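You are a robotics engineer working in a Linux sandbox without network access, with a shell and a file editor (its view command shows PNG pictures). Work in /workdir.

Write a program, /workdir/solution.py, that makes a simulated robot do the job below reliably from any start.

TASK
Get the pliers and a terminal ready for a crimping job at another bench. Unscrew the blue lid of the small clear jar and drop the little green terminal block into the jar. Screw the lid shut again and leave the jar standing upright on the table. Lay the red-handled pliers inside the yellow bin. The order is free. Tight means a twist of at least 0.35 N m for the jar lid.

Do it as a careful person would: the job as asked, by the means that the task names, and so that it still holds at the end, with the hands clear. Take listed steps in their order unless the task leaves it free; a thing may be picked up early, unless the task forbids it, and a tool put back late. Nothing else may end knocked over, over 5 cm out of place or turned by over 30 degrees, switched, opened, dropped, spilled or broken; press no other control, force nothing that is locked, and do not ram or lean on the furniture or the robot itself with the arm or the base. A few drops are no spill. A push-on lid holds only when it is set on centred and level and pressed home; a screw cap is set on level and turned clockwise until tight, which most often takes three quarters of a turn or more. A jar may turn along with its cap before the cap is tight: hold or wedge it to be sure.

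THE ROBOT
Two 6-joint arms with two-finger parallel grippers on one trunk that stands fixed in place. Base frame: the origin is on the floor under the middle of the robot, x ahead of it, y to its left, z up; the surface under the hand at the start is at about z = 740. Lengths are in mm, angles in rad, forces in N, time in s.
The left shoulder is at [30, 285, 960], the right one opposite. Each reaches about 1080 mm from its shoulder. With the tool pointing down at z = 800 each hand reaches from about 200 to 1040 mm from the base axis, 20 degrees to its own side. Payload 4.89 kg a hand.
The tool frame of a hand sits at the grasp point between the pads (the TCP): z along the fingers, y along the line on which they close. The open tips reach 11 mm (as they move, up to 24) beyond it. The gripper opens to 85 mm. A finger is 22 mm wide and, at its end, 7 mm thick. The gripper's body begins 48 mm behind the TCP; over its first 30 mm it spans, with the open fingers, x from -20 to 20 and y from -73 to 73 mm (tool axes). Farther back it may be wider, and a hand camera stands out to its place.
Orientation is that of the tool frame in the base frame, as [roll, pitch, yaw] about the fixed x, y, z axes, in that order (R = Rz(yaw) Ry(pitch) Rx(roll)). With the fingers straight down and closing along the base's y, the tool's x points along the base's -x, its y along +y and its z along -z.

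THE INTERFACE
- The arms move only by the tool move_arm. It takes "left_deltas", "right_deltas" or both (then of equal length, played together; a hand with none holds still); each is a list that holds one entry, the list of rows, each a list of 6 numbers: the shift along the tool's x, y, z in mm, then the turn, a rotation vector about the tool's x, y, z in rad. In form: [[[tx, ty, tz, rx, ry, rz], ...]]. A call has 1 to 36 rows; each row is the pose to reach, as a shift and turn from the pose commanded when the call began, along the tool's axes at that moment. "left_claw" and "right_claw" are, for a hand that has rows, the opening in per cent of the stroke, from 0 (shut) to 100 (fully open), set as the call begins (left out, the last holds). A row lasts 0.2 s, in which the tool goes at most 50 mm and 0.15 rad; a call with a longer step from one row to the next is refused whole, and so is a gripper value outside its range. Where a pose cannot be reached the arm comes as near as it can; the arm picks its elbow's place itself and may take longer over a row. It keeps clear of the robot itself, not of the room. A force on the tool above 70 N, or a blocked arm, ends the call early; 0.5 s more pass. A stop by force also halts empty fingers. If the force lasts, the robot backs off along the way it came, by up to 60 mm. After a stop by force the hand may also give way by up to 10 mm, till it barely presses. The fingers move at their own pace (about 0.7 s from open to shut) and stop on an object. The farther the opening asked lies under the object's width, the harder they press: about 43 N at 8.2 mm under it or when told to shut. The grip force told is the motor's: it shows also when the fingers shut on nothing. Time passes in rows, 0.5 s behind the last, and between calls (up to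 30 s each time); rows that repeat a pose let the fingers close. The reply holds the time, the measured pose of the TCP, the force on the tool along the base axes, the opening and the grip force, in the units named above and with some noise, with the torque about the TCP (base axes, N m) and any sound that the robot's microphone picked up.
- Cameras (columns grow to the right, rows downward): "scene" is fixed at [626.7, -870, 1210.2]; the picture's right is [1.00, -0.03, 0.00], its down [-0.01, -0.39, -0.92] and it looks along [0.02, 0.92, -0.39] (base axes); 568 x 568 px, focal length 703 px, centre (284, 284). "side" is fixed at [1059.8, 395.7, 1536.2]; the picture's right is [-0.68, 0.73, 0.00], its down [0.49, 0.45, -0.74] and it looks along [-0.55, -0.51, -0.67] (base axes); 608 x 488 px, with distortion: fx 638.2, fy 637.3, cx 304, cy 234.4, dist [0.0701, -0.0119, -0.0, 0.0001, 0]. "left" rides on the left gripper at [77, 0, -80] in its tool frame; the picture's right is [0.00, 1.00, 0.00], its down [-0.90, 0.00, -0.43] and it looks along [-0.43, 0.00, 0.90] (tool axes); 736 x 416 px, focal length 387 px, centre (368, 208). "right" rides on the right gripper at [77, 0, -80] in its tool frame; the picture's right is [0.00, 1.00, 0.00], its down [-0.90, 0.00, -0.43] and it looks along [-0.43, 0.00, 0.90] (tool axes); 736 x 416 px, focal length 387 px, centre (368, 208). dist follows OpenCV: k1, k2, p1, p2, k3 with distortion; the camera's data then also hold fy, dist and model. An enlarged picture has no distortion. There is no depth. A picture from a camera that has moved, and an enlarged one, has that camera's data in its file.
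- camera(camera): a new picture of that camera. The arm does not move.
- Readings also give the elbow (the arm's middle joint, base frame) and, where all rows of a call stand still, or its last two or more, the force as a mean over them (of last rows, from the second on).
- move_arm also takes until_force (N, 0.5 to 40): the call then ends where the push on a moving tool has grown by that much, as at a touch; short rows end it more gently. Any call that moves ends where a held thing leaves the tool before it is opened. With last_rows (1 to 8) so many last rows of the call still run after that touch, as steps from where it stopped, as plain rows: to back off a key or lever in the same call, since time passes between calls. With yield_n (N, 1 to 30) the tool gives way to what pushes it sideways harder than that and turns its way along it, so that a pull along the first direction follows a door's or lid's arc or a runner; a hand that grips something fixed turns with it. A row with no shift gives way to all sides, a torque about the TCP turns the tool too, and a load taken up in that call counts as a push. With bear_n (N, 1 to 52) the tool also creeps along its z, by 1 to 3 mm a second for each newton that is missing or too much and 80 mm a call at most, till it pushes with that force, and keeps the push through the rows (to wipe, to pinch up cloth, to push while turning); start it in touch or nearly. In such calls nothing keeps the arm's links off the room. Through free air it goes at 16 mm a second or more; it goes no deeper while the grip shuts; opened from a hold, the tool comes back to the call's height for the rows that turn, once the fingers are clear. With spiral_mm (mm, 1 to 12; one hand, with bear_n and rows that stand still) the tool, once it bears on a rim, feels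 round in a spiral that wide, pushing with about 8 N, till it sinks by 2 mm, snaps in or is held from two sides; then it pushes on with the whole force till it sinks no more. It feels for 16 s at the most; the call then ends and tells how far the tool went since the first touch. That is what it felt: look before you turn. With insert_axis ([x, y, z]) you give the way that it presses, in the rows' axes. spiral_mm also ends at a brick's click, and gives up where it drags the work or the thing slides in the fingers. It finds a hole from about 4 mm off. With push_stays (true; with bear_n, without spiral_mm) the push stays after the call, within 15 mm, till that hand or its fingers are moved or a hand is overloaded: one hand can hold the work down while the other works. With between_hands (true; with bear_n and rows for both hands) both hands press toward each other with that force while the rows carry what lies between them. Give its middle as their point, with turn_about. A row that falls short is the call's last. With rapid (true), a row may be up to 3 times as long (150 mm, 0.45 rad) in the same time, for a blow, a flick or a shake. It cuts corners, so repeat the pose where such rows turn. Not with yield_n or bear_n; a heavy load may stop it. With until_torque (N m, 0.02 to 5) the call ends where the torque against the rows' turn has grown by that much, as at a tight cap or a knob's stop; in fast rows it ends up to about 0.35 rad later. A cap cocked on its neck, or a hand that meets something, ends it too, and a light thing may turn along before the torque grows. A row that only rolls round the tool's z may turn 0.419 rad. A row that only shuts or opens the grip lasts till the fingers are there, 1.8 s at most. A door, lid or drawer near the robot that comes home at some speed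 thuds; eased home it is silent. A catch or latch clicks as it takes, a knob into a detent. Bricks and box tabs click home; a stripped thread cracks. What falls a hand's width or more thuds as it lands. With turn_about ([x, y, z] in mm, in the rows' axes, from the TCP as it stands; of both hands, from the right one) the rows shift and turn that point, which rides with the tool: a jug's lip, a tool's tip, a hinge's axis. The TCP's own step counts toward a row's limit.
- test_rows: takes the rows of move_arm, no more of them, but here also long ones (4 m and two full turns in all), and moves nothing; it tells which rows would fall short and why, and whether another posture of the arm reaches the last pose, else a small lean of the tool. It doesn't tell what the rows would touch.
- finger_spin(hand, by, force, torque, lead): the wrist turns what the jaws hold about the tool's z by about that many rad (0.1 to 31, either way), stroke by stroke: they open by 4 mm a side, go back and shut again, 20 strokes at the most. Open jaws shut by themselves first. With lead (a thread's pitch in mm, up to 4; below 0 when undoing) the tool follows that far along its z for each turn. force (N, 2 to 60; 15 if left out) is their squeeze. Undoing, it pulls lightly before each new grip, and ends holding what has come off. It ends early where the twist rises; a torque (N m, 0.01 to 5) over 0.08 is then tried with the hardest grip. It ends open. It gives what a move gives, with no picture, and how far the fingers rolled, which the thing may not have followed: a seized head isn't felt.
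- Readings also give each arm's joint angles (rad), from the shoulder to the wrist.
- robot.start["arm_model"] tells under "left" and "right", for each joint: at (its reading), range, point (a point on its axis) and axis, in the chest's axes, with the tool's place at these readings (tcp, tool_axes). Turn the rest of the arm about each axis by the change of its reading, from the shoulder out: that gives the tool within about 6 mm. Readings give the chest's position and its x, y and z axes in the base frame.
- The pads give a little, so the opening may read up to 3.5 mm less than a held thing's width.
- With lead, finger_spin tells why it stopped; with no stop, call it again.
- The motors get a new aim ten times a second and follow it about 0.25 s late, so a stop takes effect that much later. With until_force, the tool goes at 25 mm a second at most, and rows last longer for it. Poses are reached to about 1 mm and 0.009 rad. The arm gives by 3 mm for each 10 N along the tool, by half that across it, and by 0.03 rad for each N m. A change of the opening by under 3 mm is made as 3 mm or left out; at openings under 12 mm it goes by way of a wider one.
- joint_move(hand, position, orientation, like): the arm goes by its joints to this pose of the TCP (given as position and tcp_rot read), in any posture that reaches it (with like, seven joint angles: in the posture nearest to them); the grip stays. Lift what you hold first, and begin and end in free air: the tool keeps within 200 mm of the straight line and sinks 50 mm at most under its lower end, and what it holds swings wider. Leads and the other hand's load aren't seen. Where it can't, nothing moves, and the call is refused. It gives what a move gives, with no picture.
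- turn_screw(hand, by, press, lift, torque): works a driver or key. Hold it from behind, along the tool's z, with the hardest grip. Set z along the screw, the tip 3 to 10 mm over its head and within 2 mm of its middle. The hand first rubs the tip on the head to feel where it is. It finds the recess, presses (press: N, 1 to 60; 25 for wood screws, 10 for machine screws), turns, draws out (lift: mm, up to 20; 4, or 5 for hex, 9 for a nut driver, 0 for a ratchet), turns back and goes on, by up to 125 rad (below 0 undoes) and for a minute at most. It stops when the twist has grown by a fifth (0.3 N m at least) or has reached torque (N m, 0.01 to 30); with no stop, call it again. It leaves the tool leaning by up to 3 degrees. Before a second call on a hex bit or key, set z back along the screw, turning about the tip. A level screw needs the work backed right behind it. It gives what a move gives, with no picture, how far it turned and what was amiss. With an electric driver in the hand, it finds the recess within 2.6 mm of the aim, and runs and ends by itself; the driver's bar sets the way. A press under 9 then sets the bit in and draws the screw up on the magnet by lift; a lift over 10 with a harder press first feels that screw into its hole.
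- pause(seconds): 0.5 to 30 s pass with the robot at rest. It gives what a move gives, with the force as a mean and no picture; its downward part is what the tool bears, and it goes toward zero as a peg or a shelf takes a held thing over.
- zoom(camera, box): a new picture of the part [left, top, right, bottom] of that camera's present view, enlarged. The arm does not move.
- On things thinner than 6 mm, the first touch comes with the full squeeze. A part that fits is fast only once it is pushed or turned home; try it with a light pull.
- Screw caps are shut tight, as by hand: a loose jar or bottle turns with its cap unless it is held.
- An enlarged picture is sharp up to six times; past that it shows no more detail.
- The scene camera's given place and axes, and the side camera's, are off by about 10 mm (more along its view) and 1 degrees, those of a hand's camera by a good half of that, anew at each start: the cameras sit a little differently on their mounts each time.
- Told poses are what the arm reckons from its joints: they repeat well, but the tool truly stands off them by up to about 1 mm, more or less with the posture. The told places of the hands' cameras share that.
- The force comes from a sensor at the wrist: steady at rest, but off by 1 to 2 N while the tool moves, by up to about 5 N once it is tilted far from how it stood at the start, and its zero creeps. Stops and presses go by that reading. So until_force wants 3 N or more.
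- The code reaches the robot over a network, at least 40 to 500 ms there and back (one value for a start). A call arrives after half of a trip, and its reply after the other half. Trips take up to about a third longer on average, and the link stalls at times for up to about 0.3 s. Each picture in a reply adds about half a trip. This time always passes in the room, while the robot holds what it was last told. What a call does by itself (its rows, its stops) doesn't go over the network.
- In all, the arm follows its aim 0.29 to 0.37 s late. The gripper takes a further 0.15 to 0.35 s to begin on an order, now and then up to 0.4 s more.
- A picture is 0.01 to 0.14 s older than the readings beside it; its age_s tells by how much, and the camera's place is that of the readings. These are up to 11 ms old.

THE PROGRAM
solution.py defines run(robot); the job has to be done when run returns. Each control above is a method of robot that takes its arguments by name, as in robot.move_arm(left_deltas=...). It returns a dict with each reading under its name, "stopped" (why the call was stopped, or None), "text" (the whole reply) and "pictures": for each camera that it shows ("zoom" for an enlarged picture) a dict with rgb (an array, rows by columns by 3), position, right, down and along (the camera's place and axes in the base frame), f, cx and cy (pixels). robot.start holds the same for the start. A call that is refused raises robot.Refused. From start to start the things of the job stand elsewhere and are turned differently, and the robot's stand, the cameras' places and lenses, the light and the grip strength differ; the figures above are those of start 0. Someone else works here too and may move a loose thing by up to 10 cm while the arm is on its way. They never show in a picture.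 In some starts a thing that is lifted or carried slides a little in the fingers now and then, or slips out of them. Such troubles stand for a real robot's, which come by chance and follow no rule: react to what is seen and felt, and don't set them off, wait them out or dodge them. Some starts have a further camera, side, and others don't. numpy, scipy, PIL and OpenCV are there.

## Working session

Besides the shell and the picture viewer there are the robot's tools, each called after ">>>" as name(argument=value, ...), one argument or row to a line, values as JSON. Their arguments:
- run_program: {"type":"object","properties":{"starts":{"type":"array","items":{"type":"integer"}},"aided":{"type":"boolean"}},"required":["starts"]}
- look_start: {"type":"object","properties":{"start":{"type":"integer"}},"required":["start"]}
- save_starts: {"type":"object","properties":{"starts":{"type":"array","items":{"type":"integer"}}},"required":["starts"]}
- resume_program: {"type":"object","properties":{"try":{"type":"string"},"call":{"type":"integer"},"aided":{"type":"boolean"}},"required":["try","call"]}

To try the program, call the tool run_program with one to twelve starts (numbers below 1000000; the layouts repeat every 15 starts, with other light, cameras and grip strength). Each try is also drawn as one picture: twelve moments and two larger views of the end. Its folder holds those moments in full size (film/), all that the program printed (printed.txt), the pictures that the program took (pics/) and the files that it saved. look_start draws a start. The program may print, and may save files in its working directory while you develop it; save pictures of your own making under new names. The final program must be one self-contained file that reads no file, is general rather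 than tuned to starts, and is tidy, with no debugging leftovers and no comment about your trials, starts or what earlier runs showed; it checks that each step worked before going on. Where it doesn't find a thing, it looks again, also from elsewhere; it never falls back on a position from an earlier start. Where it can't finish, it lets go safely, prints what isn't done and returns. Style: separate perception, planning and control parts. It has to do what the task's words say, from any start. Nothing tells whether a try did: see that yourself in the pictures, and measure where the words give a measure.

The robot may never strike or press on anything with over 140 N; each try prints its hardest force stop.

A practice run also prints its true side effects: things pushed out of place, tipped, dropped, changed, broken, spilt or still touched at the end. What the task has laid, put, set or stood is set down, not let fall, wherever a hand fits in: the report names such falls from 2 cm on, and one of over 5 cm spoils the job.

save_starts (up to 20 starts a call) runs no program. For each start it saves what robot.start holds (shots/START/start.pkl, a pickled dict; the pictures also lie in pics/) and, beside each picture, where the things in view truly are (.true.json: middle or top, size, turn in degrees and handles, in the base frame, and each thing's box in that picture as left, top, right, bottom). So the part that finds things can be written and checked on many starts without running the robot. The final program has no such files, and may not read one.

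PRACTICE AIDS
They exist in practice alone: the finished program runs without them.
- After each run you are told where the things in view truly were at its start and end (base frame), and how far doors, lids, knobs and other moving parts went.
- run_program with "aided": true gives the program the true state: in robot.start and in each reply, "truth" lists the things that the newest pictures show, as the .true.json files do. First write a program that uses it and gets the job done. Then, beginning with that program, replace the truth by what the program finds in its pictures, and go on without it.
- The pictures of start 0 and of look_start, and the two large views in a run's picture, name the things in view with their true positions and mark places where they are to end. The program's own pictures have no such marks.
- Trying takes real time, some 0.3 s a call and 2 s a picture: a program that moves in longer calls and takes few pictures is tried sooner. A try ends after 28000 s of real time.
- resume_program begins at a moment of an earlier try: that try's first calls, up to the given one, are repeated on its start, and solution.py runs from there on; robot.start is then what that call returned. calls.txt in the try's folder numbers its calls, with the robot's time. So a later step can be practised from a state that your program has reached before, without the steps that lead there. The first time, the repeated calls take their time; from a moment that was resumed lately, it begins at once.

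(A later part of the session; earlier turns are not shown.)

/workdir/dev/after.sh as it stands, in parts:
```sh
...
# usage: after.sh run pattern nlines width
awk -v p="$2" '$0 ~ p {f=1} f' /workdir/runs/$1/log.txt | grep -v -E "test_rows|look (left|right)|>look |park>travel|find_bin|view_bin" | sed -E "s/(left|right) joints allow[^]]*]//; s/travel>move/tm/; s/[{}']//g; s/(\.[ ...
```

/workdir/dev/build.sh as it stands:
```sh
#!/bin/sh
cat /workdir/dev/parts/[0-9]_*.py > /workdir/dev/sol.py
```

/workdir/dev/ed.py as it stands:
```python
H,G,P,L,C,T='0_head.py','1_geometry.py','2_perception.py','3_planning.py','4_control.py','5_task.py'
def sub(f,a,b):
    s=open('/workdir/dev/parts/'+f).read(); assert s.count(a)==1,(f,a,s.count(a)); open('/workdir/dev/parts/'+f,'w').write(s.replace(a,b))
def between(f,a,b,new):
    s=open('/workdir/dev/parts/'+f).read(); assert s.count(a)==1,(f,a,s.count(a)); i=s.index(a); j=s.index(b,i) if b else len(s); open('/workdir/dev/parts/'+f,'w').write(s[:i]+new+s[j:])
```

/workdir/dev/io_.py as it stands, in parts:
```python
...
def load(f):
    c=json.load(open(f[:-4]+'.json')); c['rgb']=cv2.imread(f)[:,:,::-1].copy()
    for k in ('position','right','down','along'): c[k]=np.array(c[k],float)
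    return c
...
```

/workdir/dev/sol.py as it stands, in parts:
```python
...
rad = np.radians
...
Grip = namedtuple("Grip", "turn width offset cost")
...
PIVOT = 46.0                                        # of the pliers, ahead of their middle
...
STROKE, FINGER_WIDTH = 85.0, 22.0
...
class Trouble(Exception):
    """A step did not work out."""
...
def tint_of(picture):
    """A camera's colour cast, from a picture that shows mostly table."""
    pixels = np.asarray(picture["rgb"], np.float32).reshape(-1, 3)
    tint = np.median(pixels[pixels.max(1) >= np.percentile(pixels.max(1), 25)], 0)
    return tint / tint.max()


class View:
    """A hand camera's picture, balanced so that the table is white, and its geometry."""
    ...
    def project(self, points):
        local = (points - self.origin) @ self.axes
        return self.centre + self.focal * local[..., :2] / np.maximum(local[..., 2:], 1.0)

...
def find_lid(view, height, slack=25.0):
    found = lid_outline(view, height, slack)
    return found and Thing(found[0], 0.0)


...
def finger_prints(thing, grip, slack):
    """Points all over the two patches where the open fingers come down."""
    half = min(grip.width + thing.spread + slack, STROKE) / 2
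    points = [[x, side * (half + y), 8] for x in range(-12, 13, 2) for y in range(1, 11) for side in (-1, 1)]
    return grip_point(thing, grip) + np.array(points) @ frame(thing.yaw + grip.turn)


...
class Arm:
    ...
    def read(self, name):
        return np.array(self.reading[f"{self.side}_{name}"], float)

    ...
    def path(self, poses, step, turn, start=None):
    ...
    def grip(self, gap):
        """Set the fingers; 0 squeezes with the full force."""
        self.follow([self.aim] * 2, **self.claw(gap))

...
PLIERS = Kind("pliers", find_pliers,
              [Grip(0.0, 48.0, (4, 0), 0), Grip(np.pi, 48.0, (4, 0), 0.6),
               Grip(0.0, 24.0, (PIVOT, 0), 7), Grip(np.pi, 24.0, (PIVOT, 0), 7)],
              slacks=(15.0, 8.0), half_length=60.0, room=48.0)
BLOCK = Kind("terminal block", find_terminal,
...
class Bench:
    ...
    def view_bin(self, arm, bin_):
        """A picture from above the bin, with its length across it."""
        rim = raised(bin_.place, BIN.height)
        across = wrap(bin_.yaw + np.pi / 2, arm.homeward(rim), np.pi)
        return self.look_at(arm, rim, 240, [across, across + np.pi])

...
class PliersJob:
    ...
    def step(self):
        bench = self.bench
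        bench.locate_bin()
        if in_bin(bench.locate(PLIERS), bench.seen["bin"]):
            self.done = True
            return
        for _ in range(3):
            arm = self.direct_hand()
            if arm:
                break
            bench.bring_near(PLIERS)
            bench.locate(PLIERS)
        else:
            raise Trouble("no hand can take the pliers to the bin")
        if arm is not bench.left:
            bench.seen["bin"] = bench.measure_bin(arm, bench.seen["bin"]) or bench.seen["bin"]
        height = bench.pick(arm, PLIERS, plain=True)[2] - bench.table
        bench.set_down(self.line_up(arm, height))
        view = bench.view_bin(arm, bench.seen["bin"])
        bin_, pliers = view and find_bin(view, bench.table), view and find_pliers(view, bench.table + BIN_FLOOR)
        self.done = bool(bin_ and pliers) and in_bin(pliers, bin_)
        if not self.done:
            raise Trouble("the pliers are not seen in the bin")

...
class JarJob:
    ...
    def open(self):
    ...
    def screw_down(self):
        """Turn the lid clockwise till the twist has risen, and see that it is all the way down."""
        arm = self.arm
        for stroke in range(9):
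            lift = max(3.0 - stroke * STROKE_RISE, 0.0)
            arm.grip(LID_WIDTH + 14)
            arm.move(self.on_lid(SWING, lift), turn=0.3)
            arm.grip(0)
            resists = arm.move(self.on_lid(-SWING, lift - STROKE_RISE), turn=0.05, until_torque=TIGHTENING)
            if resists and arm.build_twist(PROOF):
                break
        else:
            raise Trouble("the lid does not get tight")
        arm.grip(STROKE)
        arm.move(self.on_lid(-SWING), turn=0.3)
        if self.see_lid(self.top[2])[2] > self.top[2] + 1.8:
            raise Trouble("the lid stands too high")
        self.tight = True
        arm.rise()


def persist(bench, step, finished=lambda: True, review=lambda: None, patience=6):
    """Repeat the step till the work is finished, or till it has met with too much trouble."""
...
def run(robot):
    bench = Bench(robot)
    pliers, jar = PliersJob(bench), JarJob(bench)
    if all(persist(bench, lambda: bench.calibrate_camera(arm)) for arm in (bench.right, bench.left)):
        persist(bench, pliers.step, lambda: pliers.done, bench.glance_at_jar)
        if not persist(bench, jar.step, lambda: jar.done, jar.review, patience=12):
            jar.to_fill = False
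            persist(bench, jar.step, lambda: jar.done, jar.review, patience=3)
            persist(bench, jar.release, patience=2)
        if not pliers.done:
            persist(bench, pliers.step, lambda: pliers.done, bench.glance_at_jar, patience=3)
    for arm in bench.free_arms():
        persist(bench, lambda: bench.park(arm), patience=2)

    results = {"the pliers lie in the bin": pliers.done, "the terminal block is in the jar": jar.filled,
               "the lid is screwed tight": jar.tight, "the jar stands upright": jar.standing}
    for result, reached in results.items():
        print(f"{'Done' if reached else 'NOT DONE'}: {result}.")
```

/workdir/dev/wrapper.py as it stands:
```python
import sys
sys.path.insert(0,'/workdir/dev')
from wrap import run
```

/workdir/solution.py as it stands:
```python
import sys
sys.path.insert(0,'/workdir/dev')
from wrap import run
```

```bash
cd /workdir/dev && python3 - <<'EOF'
from ed import *
sub(T,'''              [Grip(0.0, 48.0, (4, 0), 0), Grip(np.pi, 48.0, (4, 0), 0.6),
               Grip(0.0, 24.0, (PIVOT, 0), 7), Grip(np.pi, 24.0, (PIVOT, 0), 7)],
''','''              [Grip(turn, width, (ahead, 0), cost + 0.2 * turn)
               for width, ahead, cost in ((48.0, 4, 0), (47.0, 13, 1), (24.0, PIVOT + 2, 7)) for turn in rad([0, 180])],
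''')
sub(L,'for y in range(1, 11) for side','for y in range(1, 15) for side')
sub(T,'''        view = bench.view_bin(arm, bench.seen["bin"])
        bin_, pliers''','''        view = bench.view_bin(arm, bench.seen["bin"]) or bench.view_bin(bench.left, bench.seen["bin"])
        bin_, pliers''')
sub(T,'''        persist(bench, pliers.step, lambda: pliers.done, bench.glance_at_jar)
''','''        persist(bench, pliers.step, lambda: pliers.done, bench.glance_at_jar, patience=9)
''')
EOF
./build.sh; awk 'length>120' sol.py
```

```text
(no output)
```

```bash
cd /workdir/dev && python3 - <<'EOF'
from ed import *
sub(T,'''            raise Trouble("the lid does not get tight")
        arm.grip(STROKE)
''','''            raise Trouble("the lid does not get tight")
        print(f"The lid bears a twist of {arm.twist:.2f} N m.")
        arm.grip(STROKE)
''')
EOF
./build.sh; python3 - <<'EOF'
import ast,re,collections
s=open('/workdir/dev/sol.py').read(); t=ast.parse(s)
names=set()
for n in ast.walk(t):
    if isinstance(n,(ast.FunctionDef,ast.ClassDef)): names.add(n.name)
    elif isinstance(n,ast.Name) and isinstance(n.ctx,ast.Store): names.add(n.id)
    elif isinstance(n,ast.Attribute) and isinstance(n.ctx,ast.Store): names.add(n.attr)
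    elif isinstance(n,ast.alias): names.add((n.asname or n.name).split('.')[0])
    elif isinstance(n,ast.arg): names.add(n.arg)
print([n for n in names if len(re.findall(r'\b'+n+r'\b',s))<2])
for f in ast.walk(t):
    if isinstance(f,ast.FunctionDef):
        st={n.id for n in ast.walk(f) if isinstance(n,ast.Name) and isinstance(n.ctx,ast.Store)}|{a.arg for a in f.args.args}
        ld={n.id for n in ast.walk(f) if isinstance(n,ast.Name) and isinstance(n.ctx,ast.Load)}
        u=st-ld-{'_','self'}
        if u: print(f.name,u)
print(len(s.split('\n')),[w for w in ('truth','open(','pickle','start 0','TODO','debug') if w in s])
EOF
grep -n "open(" sol.py; cp sol.py ../solution.py; cp sol.py sol_v5.py; cp -r parts parts_v5
```

```text
[]
1500 ['open(']
1238:            self.open()
1348:    def open(self):
```

>>> run_program(
  starts=[400,401,402,403,404,405,406,407,408,409,410,419],
)

```text
start 400: the program ran to its end; ended at 546 s after 279 calls; force stops 0; side effects: none; picture: runs/033_start400/film.png
truly, at the start (base frame, mm): parts jar middle [650.0, 50.0, 775.0], turned -90.0 degrees; terminal block middle [826.0, -20.0, 745.0], turned 0.0 degrees; pliers middle [820.0, -172.0, 748.0], turned -77.0 degrees; parts bin middle [536.0, 370.0, 802.0], turned -170.0 degrees; claw boom middle [836.0, 288.0, 826.0], turned to -0.0 degrees (shut -25.0, open 50.0); claw turntable middle [841.0, 335.0, 815.0], turned to -0.0 degrees (shut -75.0, open 75.0); claw finger middle [825.0, 196.0, 828.0], turned to 17.5 degrees (shut 0.0, open 35.0); claw wrist middle [839.0, 235.0, 815.0], turned to 0.0 degrees (shut -75.0, open 75.0); jar lid middle [650.0, 50.0, 807.0], turned -90.0 degrees; claw thumb middle [865.0, 196.0, 828.0], turned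 to 17.5 degrees (shut 0.0, open 35.0)
truly, at the end (base frame, mm): parts jar middle [650.0, 50.0, 775.0], turned -93.0 degrees; terminal block middle [651.0, 49.0, 749.0], turned 59.0 degrees; pliers middle [545.0, 361.0, 752.0], turned 100.0 degrees; parts bin middle [536.0, 370.0, 802.0], turned -170.0 degrees
truly, parts that move: claw boom turns from -25 (shut) to 50 (open) degrees: -0 at the start, -0 to -0 on the way, -0 at the end; claw turntable turns from -75 (shut) to 75 (open) degrees: -0 at the start, -0 to -0 on the way, -0 at the end; claw finger turns from 0 (shut) to 35 (open) degrees: 17.5 at the start, 17.5 to 17.5 on the way, 17.5 at the end; claw wrist turns from -75 (shut) to 75 (open) degrees: 0 at the start, 0 to 0 on the way, 0 at the end; claw thumb turns from 0 (shut) to 35 (open) degrees: 17.5 at the start, 17.5 to 17.5 on the way, 17.5 at the end
Trouble: the grip missed the terminal block.
The lid bears a twist of 0.59 N m.
Done: the pliers lie in the bin.
Done: the terminal block is in the jar.
Done: the lid is screwed tight.
Done: the jar stands upright.

start 401: the program ran to its end; ended at 394 s after 229 calls; force stops 0; side effects: none; picture: runs/033_start401/film.png
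truly, at the start (base frame, mm): parts jar middle [650.0, -50.0, 775.0], turned -90.0 degrees; terminal block middle [701.0, -148.0, 745.0], turned -87.0 degrees; pliers middle [807.0, -316.0, 748.0], turned -94.0 degrees; parts bin middle [569.0, 300.0, 802.0], turned -134.0 degrees; jar lid middle [650.0, -50.0, 807.0], turned -90.0 degrees; stripboard middle [725.0, -295.0, 748.0], turned -84.0 degrees
truly, at the end (base frame, mm): parts jar middle [649.0, -51.0, 775.0], turned -91.0 degrees; terminal block middle [649.0, -51.0, 749.0], turned -37.0 degrees; pliers middle [583.0, 297.0, 752.0], turned 136.0 degrees; parts bin middle [569.0, 300.0, 802.0], turned -134.0 degrees
truly, parts that move: claw finger turns from 0 (shut) to 35 (open) degrees: 17.5 at the start, 17.5 to 17.5 on the way, 17.5 at the end; claw thumb turns from 0 (shut) to 35 (open) degrees: 17.5 at the start, 17.5 to 17.5 on the way, 17.5 at the end; claw wrist turns from -75 (shut) to 75 (open) degrees: 0 at the start, 0 to 0 on the way, 0 at the end; claw boom turns from -25 (shut) to 50 (open) degrees: -0 at the start, -0 to -0 on the way, -0 at the end; claw turntable turns from -75 (shut) to 75 (open) degrees: -0 at the start, -0 to -0 on the way, -0 at the end; pan knob turns from -150 (shut) to 150 (open) degrees: 0 at the start, 0 to 0 on the way, 0 at the end; claw knob turns from -150 (shut) to 150 (open) degrees: 0 at the start, 0 to 0 on the way, 0 at the end; tilt knob turns from -150 (shut) to 150 (open) degrees: -50 at the start, -50 to -50 on the way, -50 at the end
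The lid bears a twist of 0.58 N m.
Done: the pliers lie in the bin.
Done: the terminal block is in the jar.
Done: the lid is screwed tight.
Done: the jar stands upright.

start 402: the program ran to its end; ended at 416 s after 233 calls; force stops 0; side effects: none; picture: runs/033_start402/film.png
truly, at the start (base frame, mm): parts jar middle [650.0, -50.0, 775.0], turned -90.0 degrees; terminal block middle [828.0, -172.0, 745.0], turned 123.0 degrees; pliers middle [642.0, -222.0, 748.0], turned 91.0 degrees; parts bin middle [572.0, 322.0, 802.0], turned 55.0 degrees; jar lid middle [650.0, -50.0, 807.0], turned -90.0 degrees; claw boom middle [836.0, 188.0, 826.0], turned to -0.0 degrees (shut -25.0, open 50.0); claw turntable middle [841.0, 235.0, 815.0], turned to -0.0 degrees (shut -75.0, open 75.0); claw finger middle [825.0, 96.0, 828.0], turned to 17.5 degrees (shut 0.0, open 35.0); claw wrist middle [839.0, 135.0, 815.0], turned to 0.0 degrees (shut -75.0, open 75.0); claw thumb middle [865.0, 96.0, 828.0], turned to 17.5 degrees (shut 0.0, open 35.0)
truly, at the end (base frame, mm): parts jar middle [650.0, -50.0, 775.0], turned -91.0 degrees; terminal block middle [648.0, -49.0, 749.0], turned -37.0 degrees; pliers middle [560.0, 321.0, 752.0], turned -35.0 degrees; parts bin middle [572.0, 322.0, 802.0], turned 55.0 degrees
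truly, parts that move: claw boom turns from -25 (shut) to 50 (open) degrees: -0 at the start, -0 to -0 on the way, -0 at the end; claw turntable turns from -75 (shut) to 75 (open) degrees: -0 at the start, -0 to -0 on the way, -0 at the end; claw finger turns from 0 (shut) to 35 (open) degrees: 17.5 at the start, 17.5 to 17.5 on the way, 17.5 at the end; claw wrist turns from -75 (shut) to 75 (open) degrees: 0 at the start, 0 to 0 on the way, 0 at the end; claw thumb turns from 0 (shut) to 35 (open) degrees: 17.5 at the start, 17.5 to 17.5 on the way, 17.5 at the end; pan knob turns from -150 (shut) to 150 (open) degrees: 0 at the start, 0 to 0 on the way, 0 at the end; claw knob turns from -150 (shut) to 150 (open) degrees: 0 at the start, 0 to 0 on the way, 0 at the end; tilt knob turns from -150 (shut) to 150 (open) degrees: -50 at the start, -50 to -50 on the way, -50 at the end
The lid bears a twist of 0.46 N m.
Done: the pliers lie in the bin.
Done: the terminal block is in the jar.
Done: the lid is screwed tight.
Done: the jar stands upright.

start 403: the program ran to its end; ended at 580 s after 341 calls; force stops 0; side effects: none; picture: runs/033_start403/film.png
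truly, at the start (base frame, mm): parts jar middle [700.0, 50.0, 775.0], turned -90.0 degrees; terminal block middle [876.0, -135.0, 745.0], turned -54.0 degrees; pliers middle [674.0, -210.0, 748.0], turned 116.0 degrees; parts bin middle [619.0, 275.0, 802.0], turned -45.0 degrees
truly, at the end (base frame, mm): parts jar middle [700.0, 49.0, 775.0], turned -92.0 degrees; terminal block middle [699.0, 50.0, 749.0], turned -33.0 degrees; pliers middle [623.0, 287.0, 752.0], turned -134.0 degrees; parts bin middle [619.0, 275.0, 802.0], turned -45.0 degrees
truly, parts that move: claw finger turns from 0 (shut) to 35 (open) degrees: 17.5 at the start, 17.5 to 17.5 on the way, 17.5 at the end; claw thumb turns from 0 (shut) to 35 (open) degrees: 17.5 at the start, 17.5 to 17.5 on the way, 17.5 at the end; claw wrist turns from -75 (shut) to 75 (open) degrees: 0 at the start, 0 to 0 on the way, 0 at the end; claw boom turns from -25 (shut) to 50 (open) degrees: -0 at the start, -0 to -0 on the way, -0 at the end; claw turntable turns from -75 (shut) to 75 (open) degrees: -0 at the start, -0 to -0 on the way, -0 at the end; tester slider slides from 0 (shut) to 10 (open) mm: -0 at the start, -0 to -0 on the way, -0 at the end
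Trouble: the bin is out of reach.
Trouble: the pliers slipped out of the fingers.
Trouble: the terminal block slipped out of the fingers.
The lid bears a twist of 0.53 N m.
Done: the pliers lie in the bin.
Done: the terminal block is in the jar.
Done: the lid is screwed tight.
Done: the jar stands upright.

start 404: the program ran to its end; ended at 577 s after 291 calls; force stops 0; side effects: none; picture: runs/033_start404/film.png
truly, at the start (base frame, mm): parts jar middle [600.0, 50.0, 775.0], turned -90.0 degrees; terminal block middle [771.0, -15.0, 745.0], turned 179.0 degrees; pliers middle [653.0, -329.0, 748.0], turned -170.0 degrees; parts bin middle [471.0, 516.0, 802.0], turned 122.0 degrees; jar lid middle [600.0, 50.0, 807.0], turned -90.0 degrees; stripboard middle [675.0, -195.0, 748.0], turned -84.0 degrees; claw turntable middle [791.0, 335.0, 815.0], turned to -0.0 degrees (shut -75.0, open 75.0); claw boom middle [786.0, 288.0, 826.0], turned to -0.0 degrees (shut -25.0, open 50.0); claw finger middle [775.0, 196.0, 828.0], turned to 17.5 degrees (shut 0.0, open 35.0)
truly, at the end (base frame, mm): parts jar middle [599.0, 49.0, 775.0], turned -91.0 degrees; terminal block middle [599.0, 50.0, 749.0], turned 151.0 degrees; pliers middle [474.0, 527.0, 752.0], turned -147.0 degrees; parts bin middle [471.0, 516.0, 802.0], turned 122.0 degrees; tester slider middle [711.0, -457.0, 764.0], slid to -0.0 (shut 0.0, open 10.0)
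truly, parts that move: claw turntable turns from -75 (shut) to 75 (open) degrees: -0 at the start, -0 to -0 on the way, -0 at the end; claw boom turns from -25 (shut) to 50 (open) degrees: -0 at the start, -0 to -0 on the way, -0 at the end; claw finger turns from 0 (shut) to 35 (open) degrees: 17.5 at the start, 17.5 to 17.5 on the way, 17.5 at the end; pan knob turns from -150 (shut) to 150 (open) degrees: 0 at the start, 0 to 0 on the way, 0 at the end; claw thumb turns from 0 (shut) to 35 (open) degrees: 17.5 at the start, 17.5 to 17.5 on the way, 17.5 at the end; claw wrist turns from -75 (shut) to 75 (open) degrees: 0 at the start, 0 to 0 on the way, 0 at the end; tester slider slides from 0 (shut) to 10 (open) mm: -0 at the start, -0 to -0 on the way, -0 at the end; claw knob turns from -150 (shut) to 150 (open) degrees: 0 at the start, 0 to 0 on the way, 0 at the end
Trouble: the grip missed the pliers.
The lid bears a twist of 0.45 N m.
Done: the pliers lie in the bin.
Done: the terminal block is in the jar.
Done: the lid is screwed tight.
Done: the jar stands upright.

start 405: the program ran to its end; ended at 476 s after 274 calls; force stops 0; side effects: none; picture: runs/033_start405/film.png
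truly, at the start (base frame, mm): parts jar middle [650.0, 0.0, 775.0], turned -90.0 degrees; terminal block middle [755.0, -163.0, 745.0], turned 156.0 degrees; pliers middle [807.0, -266.0, 748.0], turned -94.0 degrees; parts bin middle [607.0, 185.0, 802.0], turned 95.0 degrees; stripboard middle [725.0, -245.0, 748.0], turned -84.0 degrees; jar lid middle [650.0, 0.0, 807.0], turned -90.0 degrees; cell tester middle [745.0, -475.0, 755.0], turned -90.0 degrees
truly, at the end (base frame, mm): parts jar middle [648.0, 0.0, 775.0], turned -91.0 degrees; terminal block middle [647.0, 1.0, 748.0], turned 146.0 degrees; pliers middle [616.0, 192.0, 752.0], turned -174.0 degrees; parts bin middle [607.0, 185.0, 802.0], turned 95.0 degrees
truly, parts that move: claw finger turns from 0 (shut) to 35 (open) degrees: 17.5 at the start, 17.5 to 17.5 on the way, 17.5 at the end; claw thumb turns from 0 (shut) to 35 (open) degrees: 17.5 at the start, 17.5 to 17.5 on the way, 17.5 at the end; claw wrist turns from -75 (shut) to 75 (open) degrees: 0 at the start, 0 to 0 on the way, 0 at the end; claw boom turns from -25 (shut) to 50 (open) degrees: -0 at the start, -0 to -0 on the way, -0 at the end; claw turntable turns from -75 (shut) to 75 (open) degrees: -0 at the start, -0 to -0 on the way, -0 at the end; tester slider slides from 0 (shut) to 10 (open) mm: -0 at the start, -0 to -0 on the way, -0 at the end
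Trouble: the terminal block slipped out of the fingers.
Trouble: the terminal block slipped out of the fingers.
The lid bears a twist of 0.57 N m.
Done: the pliers lie in the bin.
Done: the terminal block is in the jar.
Done: the lid is screwed tight.
Done: the jar stands upright.

start 406: the program ran to its end; ended at 401 s after 232 calls; force stops 0; side effects: none; picture: runs/033_start406/film.png
truly, at the start (base frame, mm): parts jar middle [650.0, 0.0, 775.0], turned -90.0 degrees; terminal block middle [717.0, -20.0, 745.0], turned 107.0 degrees; pliers middle [803.0, -170.0, 748.0], turned -88.0 degrees; parts bin middle [634.0, 219.0, 802.0], turned 22.0 degrees; jar lid middle [650.0, 0.0, 807.0], turned -90.0 degrees; stripboard middle [725.0, -245.0, 748.0], turned -84.0 degrees; claw finger middle [825.0, 146.0, 828.0], turned to 17.5 degrees (shut 0.0, open 35.0); claw boom middle [836.0, 238.0, 826.0], turned to -0.0 degrees (shut -25.0, open 50.0); claw wrist middle [839.0, 185.0, 815.0], turned to 0.0 degrees (shut -75.0, open 75.0); claw turntable middle [841.0, 285.0, 815.0], turned to -0.0 degrees (shut -75.0, open 75.0); claw thumb middle [865.0, 146.0, 828.0], turned to 17.5 degrees (shut 0.0, open 35.0)
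truly, at the end (base frame, mm): parts jar middle [649.0, 0.0, 775.0], turned -91.0 degrees; terminal block middle [648.0, 0.0, 749.0], turned 146.0 degrees; pliers middle [622.0, 226.0, 752.0], turned -69.0 degrees; parts bin middle [634.0, 219.0, 802.0], turned 22.0 degrees
truly, parts that move: claw finger turns from 0 (shut) to 35 (open) degrees: 17.5 at the start, 17.5 to 17.5 on the way, 17.5 at the end; claw boom turns from -25 (shut) to 50 (open) degrees: -0 at the start, -0 to -0 on the way, -0 at the end; claw wrist turns from -75 (shut) to 75 (open) degrees: 0 at the start, 0 to 0 on the way, 0 at the end; claw turntable turns from -75 (shut) to 75 (open) degrees: -0 at the start, -0 to -0 on the way, -0 at the end; claw thumb turns from 0 (shut) to 35 (open) degrees: 17.5 at the start, 17.5 to 17.5 on the way, 17.5 at the end
The lid bears a twist of 0.58 N m.
Done: the pliers lie in the bin.
Done: the terminal block is in the jar.
Done: the lid is screwed tight.
Done: the jar stands upright.

start 407: the program ran to its end; ended at 526 s after 227 calls; force stops 0; side effects: none; picture: runs/033_start407/film.png
truly, at the start (base frame, mm): parts jar middle [650.0, 0.0, 775.0], turned -90.0 degrees; terminal block middle [776.0, -152.0, 745.0], turned -15.0 degrees; pliers middle [763.0, -333.0, 748.0], turned 172.0 degrees; parts bin middle [580.0, 191.0, 802.0], turned -174.0 degrees; jar lid middle [650.0, 0.0, 807.0], turned -90.0 degrees; stripboard middle [725.0, -245.0, 748.0], turned -84.0 degrees; claw finger middle [825.0, 146.0, 828.0], turned to 17.5 degrees (shut 0.0, open 35.0); claw boom middle [836.0, 238.0, 826.0], turned to -0.0 degrees (shut -25.0, open 50.0); cell tester middle [745.0, -475.0, 755.0], turned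 -90.0 degrees; tester slider middle [761.0, -507.0, 764.0], slid to -0.0 (shut 0.0, open 10.0); claw wrist middle [839.0, 185.0, 815.0], turned to 0.0 degrees (shut -75.0, open 75.0)
truly, at the end (base frame, mm): parts jar middle [649.0, -1.0, 775.0], turned -91.0 degrees; terminal block middle [649.0, 0.0, 749.0], turned -34.0 degrees; pliers middle [589.0, 180.0, 752.0], turned 97.0 degrees; parts bin middle [580.0, 191.0, 802.0], turned -174.0 degrees
truly, parts that move: claw finger turns from 0 (shut) to 35 (open) degrees: 17.5 at the start, 17.5 to 17.5 on the way, 17.5 at the end; claw boom turns from -25 (shut) to 50 (open) degrees: -0 at the start, -0 to -0 on the way, -0 at the end; tester slider slides from 0 (shut) to 10 (open) mm: -0 at the start, -0 to -0 on the way, -0 at the end; claw wrist turns from -75 (shut) to 75 (open) degrees: 0 at the start, 0 to 0 on the way, 0 at the end; claw thumb turns from 0 (shut) to 35 (open) degrees: 17.5 at the start, 17.5 to 17.5 on the way, 17.5 at the end; claw turntable turns from -75 (shut) to 75 (open) degrees: -0 at the start, -0 to -0 on the way, -0 at the end; heater switch turns from -12 (shut) to 12 (open) degrees: -12 at the start, -12 to -12 on the way, -12 at the end
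The lid bears a twist of 0.58 N m.
Done: the pliers lie in the bin.
Done: the terminal block is in the jar.
Done: the lid is screwed tight.
Done: the jar stands upright.

start 408: the program ran to its end; ended at 429 s after 231 calls; force stops 0; side effects: none; picture: runs/033_start408/film.png
truly, at the start (base frame, mm): parts jar middle [600.0, 50.0, 775.0], turned -90.0 degrees; terminal block middle [695.0, 3.0, 745.0], turned 52.0 degrees; pliers middle [775.0, -197.0, 748.0], turned -89.0 degrees; parts bin middle [505.0, 264.0, 802.0], turned -58.0 degrees; jar lid middle [600.0, 50.0, 807.0], turned -90.0 degrees; claw boom middle [786.0, 288.0, 826.0], turned to -0.0 degrees (shut -25.0, open 50.0); stripboard middle [675.0, -195.0, 748.0], turned -84.0 degrees; claw finger middle [775.0, 196.0, 828.0], turned to 17.5 degrees (shut 0.0, open 35.0); claw turntable middle [791.0, 335.0, 815.0], turned to -0.0 degrees (shut -75.0, open 75.0); claw wrist middle [789.0, 235.0, 815.0], turned to 0.0 degrees (shut -75.0, open 75.0); claw thumb middle [815.0, 196.0, 828.0], turned to 17.5 degrees (shut 0.0, open 35.0)
truly, at the end (base frame, mm): parts jar middle [600.0, 50.0, 775.0], turned -91.0 degrees; terminal block middle [599.0, 50.0, 749.0], turned 152.0 degrees; pliers middle [498.0, 250.0, 752.0], turned 32.0 degrees; parts bin middle [505.0, 264.0, 802.0], turned -58.0 degrees; tester slider middle [711.0, -457.0, 764.0], slid to -0.0 (shut 0.0, open 10.0)
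truly, parts that move: claw boom turns from -25 (shut) to 50 (open) degrees: -0 at the start, -0 to -0 on the way, -0 at the end; claw finger turns from 0 (shut) to 35 (open) degrees: 17.5 at the start, 17.5 to 17.5 on the way, 17.5 at the end; claw turntable turns from -75 (shut) to 75 (open) degrees: -0 at the start, -0 to -0 on the way, -0 at the end; claw wrist turns from -75 (shut) to 75 (open) degrees: 0 at the start, 0 to 0 on the way, 0 at the end; claw thumb turns from 0 (shut) to 35 (open) degrees: 17.5 at the start, 17.5 to 17.5 on the way, 17.5 at the end; pan knob turns from -150 (shut) to 150 (open) degrees: 0 at the start, 0 to 0 on the way, 0 at the end; roll knob turns from -150 (shut) to 150 (open) degrees: -0 at the start, -0 to -0 on the way, -0 at the end; tester slider slides from 0 (shut) to 10 (open) mm: -0 at the start, -0 to -0 on the way, -0 at the end
The lid bears a twist of 0.45 N m.
Done: the pliers lie in the bin.
Done: the terminal block is in the jar.
Done: the lid is screwed tight.
Done: the jar stands upright.

start 409: the program ran to its end; ended at 532 s after 260 calls; force stops 0; side effects: none; picture: runs/033_start409/film.png
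truly, at the start (base frame, mm): parts jar middle [650.0, 50.0, 775.0], turned -90.0 degrees; terminal block middle [802.0, -74.0, 745.0], turned -72.0 degrees; pliers middle [701.0, -296.0, 748.0], turned 169.0 degrees; parts bin middle [617.0, 271.0, 802.0], turned -59.0 degrees; stripboard middle [725.0, -195.0, 748.0], turned -84.0 degrees; cell tester middle [745.0, -425.0, 755.0], turned -90.0 degrees; claw boom middle [836.0, 288.0, 826.0], turned to -0.0 degrees (shut -25.0, open 50.0); tester slider middle [761.0, -457.0, 764.0], slid to -0.0 (shut 0.0, open 10.0); claw turntable middle [841.0, 335.0, 815.0], turned to -0.0 degrees (shut -75.0, open 75.0); jar lid middle [650.0, 50.0, 807.0], turned -90.0 degrees; claw finger middle [825.0, 196.0, 828.0], turned to 17.5 degrees (shut 0.0, open 35.0); claw wrist middle [839.0, 235.0, 815.0], turned to 0.0 degrees (shut -75.0, open 75.0); flux pen middle [835.0, -406.0, 746.0], turned -97.0 degrees; claw thumb middle [865.0, 196.0, 828.0], turned to 17.5 degrees (shut 0.0, open 35.0); soldering iron middle [910.0, -345.0, 770.0], turned -90.0 degrees; iron rest middle [910.0, -329.0, 763.0], turned -90.0 degrees
truly, at the end (base frame, mm): parts jar middle [651.0, 49.0, 775.0], turned -93.0 degrees; terminal block middle [651.0, 50.0, 749.0], turned -32.0 degrees; pliers middle [617.0, 261.0, 752.0], turned 31.0 degrees; parts bin middle [617.0, 271.0, 802.0], turned -59.0 degrees
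truly, parts that move: claw boom turns from -25 (shut) to 50 (open) degrees: -0 at the start, -0 to -0 on the way, -0 at the end; tester slider slides from 0 (shut) to 10 (open) mm: -0 at the start, -0 to -0 on the way, -0 at the end; claw turntable turns from -75 (shut) to 75 (open) degrees: -0 at the start, -0 to -0 on the way, -0 at the end; claw finger turns from 0 (shut) to 35 (open) degrees: 17.5 at the start, 17.5 to 17.5 on the way, 17.5 at the end; claw wrist turns from -75 (shut) to 75 (open) degrees: 0 at the start, 0 to 0 on the way, 0 at the end; claw thumb turns from 0 (shut) to 35 (open) degrees: 17.5 at the start, 17.5 to 17.5 on the way, 17.5 at the end; heater switch turns from -12 (shut) to 12 (open) degrees: -12 at the start, -12 to -12 on the way, -12 at the end
Trouble: the grip missed the pliers.
The lid bears a twist of 0.61 N m.
Done: the pliers lie in the bin.
Done: the terminal block is in the jar.
Done: the lid is screwed tight.
Done: the jar stands upright.

start 410: the program ran to its end; ended at 571 s after 279 calls; force stops 0; side effects: none; picture: runs/033_start410/film.png
truly, at the start (base frame, mm): parts jar middle [650.0, 50.0, 775.0], turned -90.0 degrees; terminal block middle [715.0, -95.0, 745.0], turned -172.0 degrees; pliers middle [807.0, -216.0, 748.0], turned -94.0 degrees; parts bin middle [515.0, 339.0, 802.0], turned -108.0 degrees; jar lid middle [650.0, 50.0, 807.0], turned -90.0 degrees; stripboard middle [725.0, -195.0, 748.0], turned -84.0 degrees; claw boom middle [836.0, 288.0, 826.0], turned to -0.0 degrees (shut -25.0, open 50.0); claw finger middle [825.0, 196.0, 828.0], turned to 17.5 degrees (shut 0.0, open 35.0); claw turntable middle [841.0, 335.0, 815.0], turned to -0.0 degrees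 (shut -75.0, open 75.0); claw wrist middle [839.0, 235.0, 815.0], turned to 0.0 degrees (shut -75.0, open 75.0); claw thumb middle [865.0, 196.0, 828.0], turned to 17.5 degrees (shut 0.0, open 35.0)
truly, at the end (base frame, mm): parts jar middle [651.0, 49.0, 775.0], turned -92.0 degrees; terminal block middle [649.0, 48.0, 749.0], turned -31.0 degrees; pliers middle [505.0, 335.0, 752.0], turned -18.0 degrees; parts bin middle [515.0, 339.0, 802.0], turned -108.0 degrees
truly, parts that move: claw boom turns from -25 (shut) to 50 (open) degrees: -0 at the start, -0 to -0 on the way, -0 at the end; claw finger turns from 0 (shut) to 35 (open) degrees: 17.5 at the start, 17.5 to 17.5 on the way, 17.5 at the end; claw turntable turns from -75 (shut) to 75 (open) degrees: -0 at the start, -0 to -0 on the way, -0 at the end; claw wrist turns from -75 (shut) to 75 (open) degrees: 0 at the start, 0 to 0 on the way, 0 at the end; claw thumb turns from 0 (shut) to 35 (open) degrees: 17.5 at the start, 17.5 to 17.5 on the way, 17.5 at the end; tester slider slides from 0 (shut) to 10 (open) mm: -0 at the start, -0 to -0 on the way, -0 at the end
Trouble: the terminal block slipped out of the fingers.
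Trouble: the terminal block slipped out of the fingers.
Trouble: the lid has slid too far in the fingers.
The lid bears a twist of 0.57 N m.
Done: the pliers lie in the bin.
Done: the terminal block is in the jar.
Done: the lid is screwed tight.
Done: the jar stands upright.

start 419: the program ran to its end; ended at 496 s after 283 calls; force stops 0; side effects: none; picture: runs/033_start419/film.png
truly, at the start (base frame, mm): parts jar middle [600.0, 50.0, 775.0], turned -90.0 degrees; terminal block middle [771.0, -15.0, 745.0], turned 179.0 degrees; pliers middle [653.0, -329.0, 748.0], turned -170.0 degrees; parts bin middle [471.0, 516.0, 802.0], turned 123.0 degrees; jar lid middle [600.0, 50.0, 807.0], turned -90.0 degrees; claw turntable middle [791.0, 335.0, 815.0], turned to -0.0 degrees (shut -75.0, open 75.0); claw boom middle [786.0, 288.0, 826.0], turned to -0.0 degrees (shut -25.0, open 50.0); stripboard middle [675.0, -195.0, 748.0], turned -84.0 degrees; claw wrist middle [789.0, 235.0, 815.0], turned to 0.0 degrees (shut -75.0, open 75.0); claw finger middle [775.0, 196.0, 828.0], turned to 17.5 degrees (shut 0.0, open 35.0); servo claw rig middle [795.0, 335.0, 765.0], turned -90.0 degrees; claw knob middle [733.0, 644.0, 769.0], turned to 0.0 degrees (shut -150.0, open 150.0); claw thumb middle [815.0, 196.0, 828.0], turned to 17.5 degrees (shut 0.0, open 35.0); tilt knob middle [713.0, 669.0, 769.0], turned to -50.0 degrees (shut -150.0, open 150.0)
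truly, at the end (base frame, mm): parts jar middle [599.0, 50.0, 775.0], turned -92.0 degrees; terminal block middle [599.0, 50.0, 749.0], turned 147.0 degrees; pliers middle [476.0, 528.0, 752.0], turned -147.0 degrees; parts bin middle [471.0, 516.0, 802.0], turned 123.0 degrees; tester slider middle [711.0, -457.0, 764.0], slid to -0.0 (shut 0.0, open 10.0)
truly, parts that move: claw turntable turns from -75 (shut) to 75 (open) degrees: -0 at the start, -0 to -0 on the way, -0 at the end; claw boom turns from -25 (shut) to 50 (open) degrees: -0 at the start, -0 to -0 on the way, -0 at the end; claw wrist turns from -75 (shut) to 75 (open) degrees: 0 at the start, 0 to 0 on the way, 0 at the end; claw finger turns from 0 (shut) to 35 (open) degrees: 17.5 at the start, 17.5 to 17.5 on the way, 17.5 at the end; claw knob turns from -150 (shut) to 150 (open) degrees: 0 at the start, 0 to 0 on the way, 0 at the end; claw thumb turns from 0 (shut) to 35 (open) degrees: 17.5 at the start, 17.5 to 17.5 on the way, 17.5 at the end; tilt knob turns from -150 (shut) to 150 (open) degrees: -50 at the start, -50 to -50 on the way, -50 at the end; pan knob turns from -150 (shut) to 150 (open) degrees: 0 at the start, 0 to 0 on the way, 0 at the end
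The lid bears a twist of 0.48 N m.
Done: the pliers lie in the bin.
Done: the terminal block is in the jar.
Done: the lid is screwed tight.
Done: the jar stands upright.
```

View /workdir/runs/033_start403/film.png

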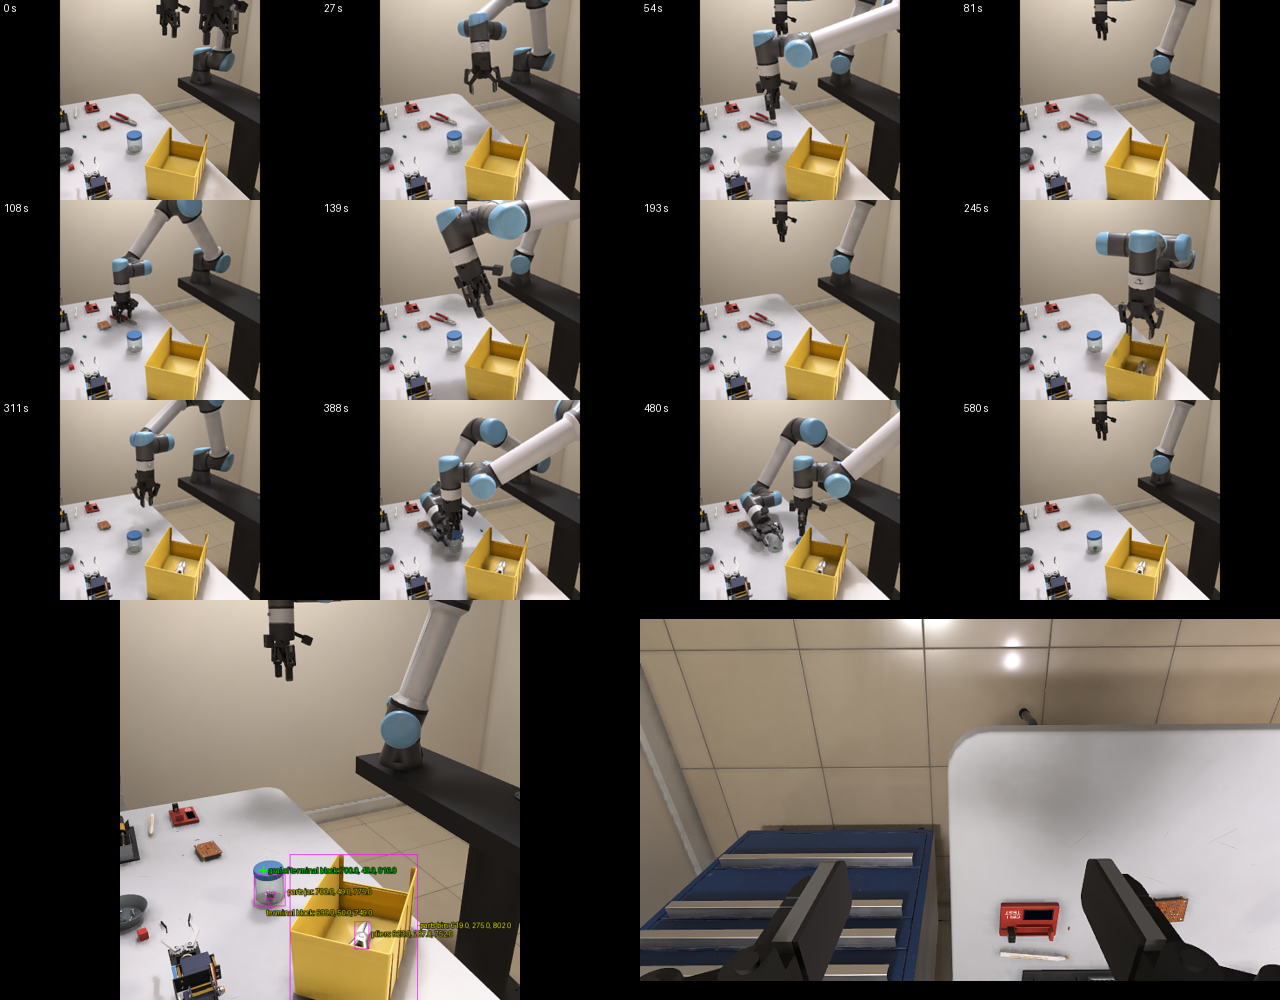

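```bash
cd /workdir && ls runs/033_start403/film && cat runs/033_start403/printed.txt && python3 - <<'EOF'
import glob,cv2,numpy as np,sys
sys.path.insert(0,'dev')
from io_ import *
import sol
tiles=[]
for d in sorted(glob.glob('runs/033_start*')):
    run=d.split('/')[-1]
    f=sorted(glob.glob(d+'/pics/*_right.png'),key=lambda f:int(f.split('/')[-1].split('_')[0]))[-1]
    v=sol.View(load(f),sol.tint_of(load(d+'/pics/000_right.png')))
    lid=sol.find_lid(v,813,45); u,w=v.project(lid.place-[0,0,25]).astype(int)
    im=cv2.copyMakeBorder(cv2.imread(f),120,120,120,120,0)[w+20:w+220,u+20:u+220].copy()
    cv2.putText(im,run[-3:],(3,14),0,0.5,(0,0,255),1); tiles.append(im)
cv2.imwrite('dev/b.png',np.vstack([np.hstack(tiles[:6]),np.hstack(tiles[6:])]))
EOF
```

```text
00_0s.png
01_27s.png
02_54s.png
03_81s.png
04_108s.png
05_139s.png
06_193s.png
07_245s.png
08_311s.png
09_388s.png
10_480s.png
11_580s.png
Trouble: the bin is out of reach.
Trouble: the pliers slipped out of the fingers.
Trouble: the terminal block slipped out of the fingers.
The lid bears a twist of 0.53 N m.
Done: the pliers lie in the bin.
Done: the terminal block is in the jar.
Done: the lid is screwed tight.
Done: the jar stands upright.
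```

View /workdir/dev/b.png

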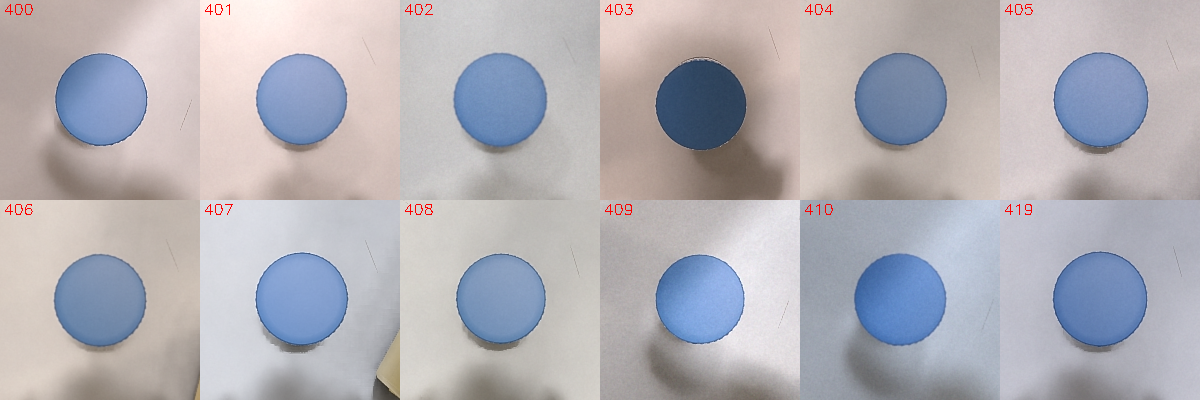

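```bash
cd /workdir && cp dev/wrapper.py solution.py && ls dev/fault.py 2>&1
```

```text
ls: cannot access 'dev/fault.py': No such file or directory
```

>>> run_program(
  starts=[403],
  aided=true,
)

```text
start 403: the program ran to its end; ended at 549 s after 305 calls; force stops 0; side effects: none; picture: runs/034_start403/film.png
truly, at the start (base frame, mm): parts jar middle [700.0, 50.0, 775.0], turned -90.0 degrees; terminal block middle [876.0, -135.0, 745.0], turned -54.0 degrees; pliers middle [674.0, -210.0, 748.0], turned 116.0 degrees; parts bin middle [619.0, 275.0, 802.0], turned -45.0 degrees
truly, at the end (base frame, mm): parts jar middle [700.0, 49.0, 775.0], turned -92.0 degrees; terminal block middle [700.0, 50.0, 749.0], turned -33.0 degrees; pliers middle [617.0, 262.0, 752.0], turned 45.0 degrees; parts bin middle [619.0, 275.0, 802.0], turned -45.0 degrees
truly, parts that move: claw finger turns from 0 (shut) to 35 (open) degrees: 17.5 at the start, 17.5 to 17.5 on the way, 17.5 at the end; claw thumb turns from 0 (shut) to 35 (open) degrees: 17.5 at the start, 17.5 to 17.5 on the way, 17.5 at the end; claw wrist turns from -75 (shut) to 75 (open) degrees: 0 at the start, 0 to 0 on the way, 0 at the end; claw boom turns from -25 (shut) to 50 (open) degrees: -0 at the start, -0 to -0 on the way, -0 at the end; claw turntable turns from -75 (shut) to 75 (open) degrees: -0 at the start, -0 to -0 on the way, -0 at the end; tester slider slides from 0 (shut) to 10 (open) mm: -0 at the start, -0 to -0 on the way, -0 at the end
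Trouble: the bin is out of reach.
Trouble: the bin is out of reach.
The lid bears a twist of 0.48 N m.
Done: the pliers lie in the bin.
Done: the terminal block is in the jar.
Done: the lid is screwed tight.
Done: the jar stands upright.
```

```bash
cd /workdir && grep -E "direct_hand|line_up|= find_bin|Trouble" runs/034_start403/log.txt | sed -E 's/ T=\[[^]]*\]//; s/np.float64//' | cut -c1-190 | head -24
```

```text
      = find_bin Thing(place=([616.56, 274.28, 739.03]), yaw=(3.9341668462859314), spread=0.0)
      = find_bin Thing(place=([618.4 , 274.65, 739.03]), yaw=(0.7826734557089075), spread=0.0)
63 direct_hand>choose_grasp>can_reach test_rows right  every row is in reach
64 direct_hand>first_reached>can_reach test_rows right  every row is in reach
83 line_up>first_reached>can_reach test_rows right  right hand would fall short: row 2 (row 2: joint 3 at its end (1 is at the shoulder); short by 4.0 mm and 0.01
  >>> Trouble: the bin is out of reach.
      = find_bin Thing(place=([618.42, 274.78, 739.03]), yaw=(0.7822359504222942), spread=0.0)
99 direct_hand>choose_grasp>can_reach test_rows right  every row is in reach
100 direct_hand>first_reached>can_reach test_rows right  every row is in reach
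119 line_up>first_reached>can_reach test_rows right  right hand would fall short: row 2 (row 2: joint 3 at its end (1 is at the shoulder); short by 5.0 mm and 0.01
  >>> Trouble: the bin is out of reach.
      = find_bin Thing(place=([618.46, 274.81, 739.03]), yaw=(0.7822011919343058), spread=0.0)
135 direct_hand>choose_grasp>can_reach test_rows right  every row is in reach
136 direct_hand>first_reached>can_reach test_rows right  right hand would fall short: row 2 (row 2: joint 3 at its end (1 is at the shoulder); short by 6.0 mm and 0.0 
138 direct_hand>choose_grasp>can_reach test_rows left  every row is in reach
139 direct_hand>first_reached>can_reach test_rows left  every row is in reach
150 line_up>first_reached>can_reach test_rows left  every row is in reach
151 line_up>carry>travel  left  t=240.3 [615.6, 271.1, 930.4] h=44.9 l=0.5 F=[0.2, -0.8, -2.1] gap=49.1 
152 step>line_up>look camera left {'camera': 'left'} 
      = find_bin Thing(place=([618.17, 274.74, 739.03]), yaw=(0.7827005275583139), spread=0.0)
```

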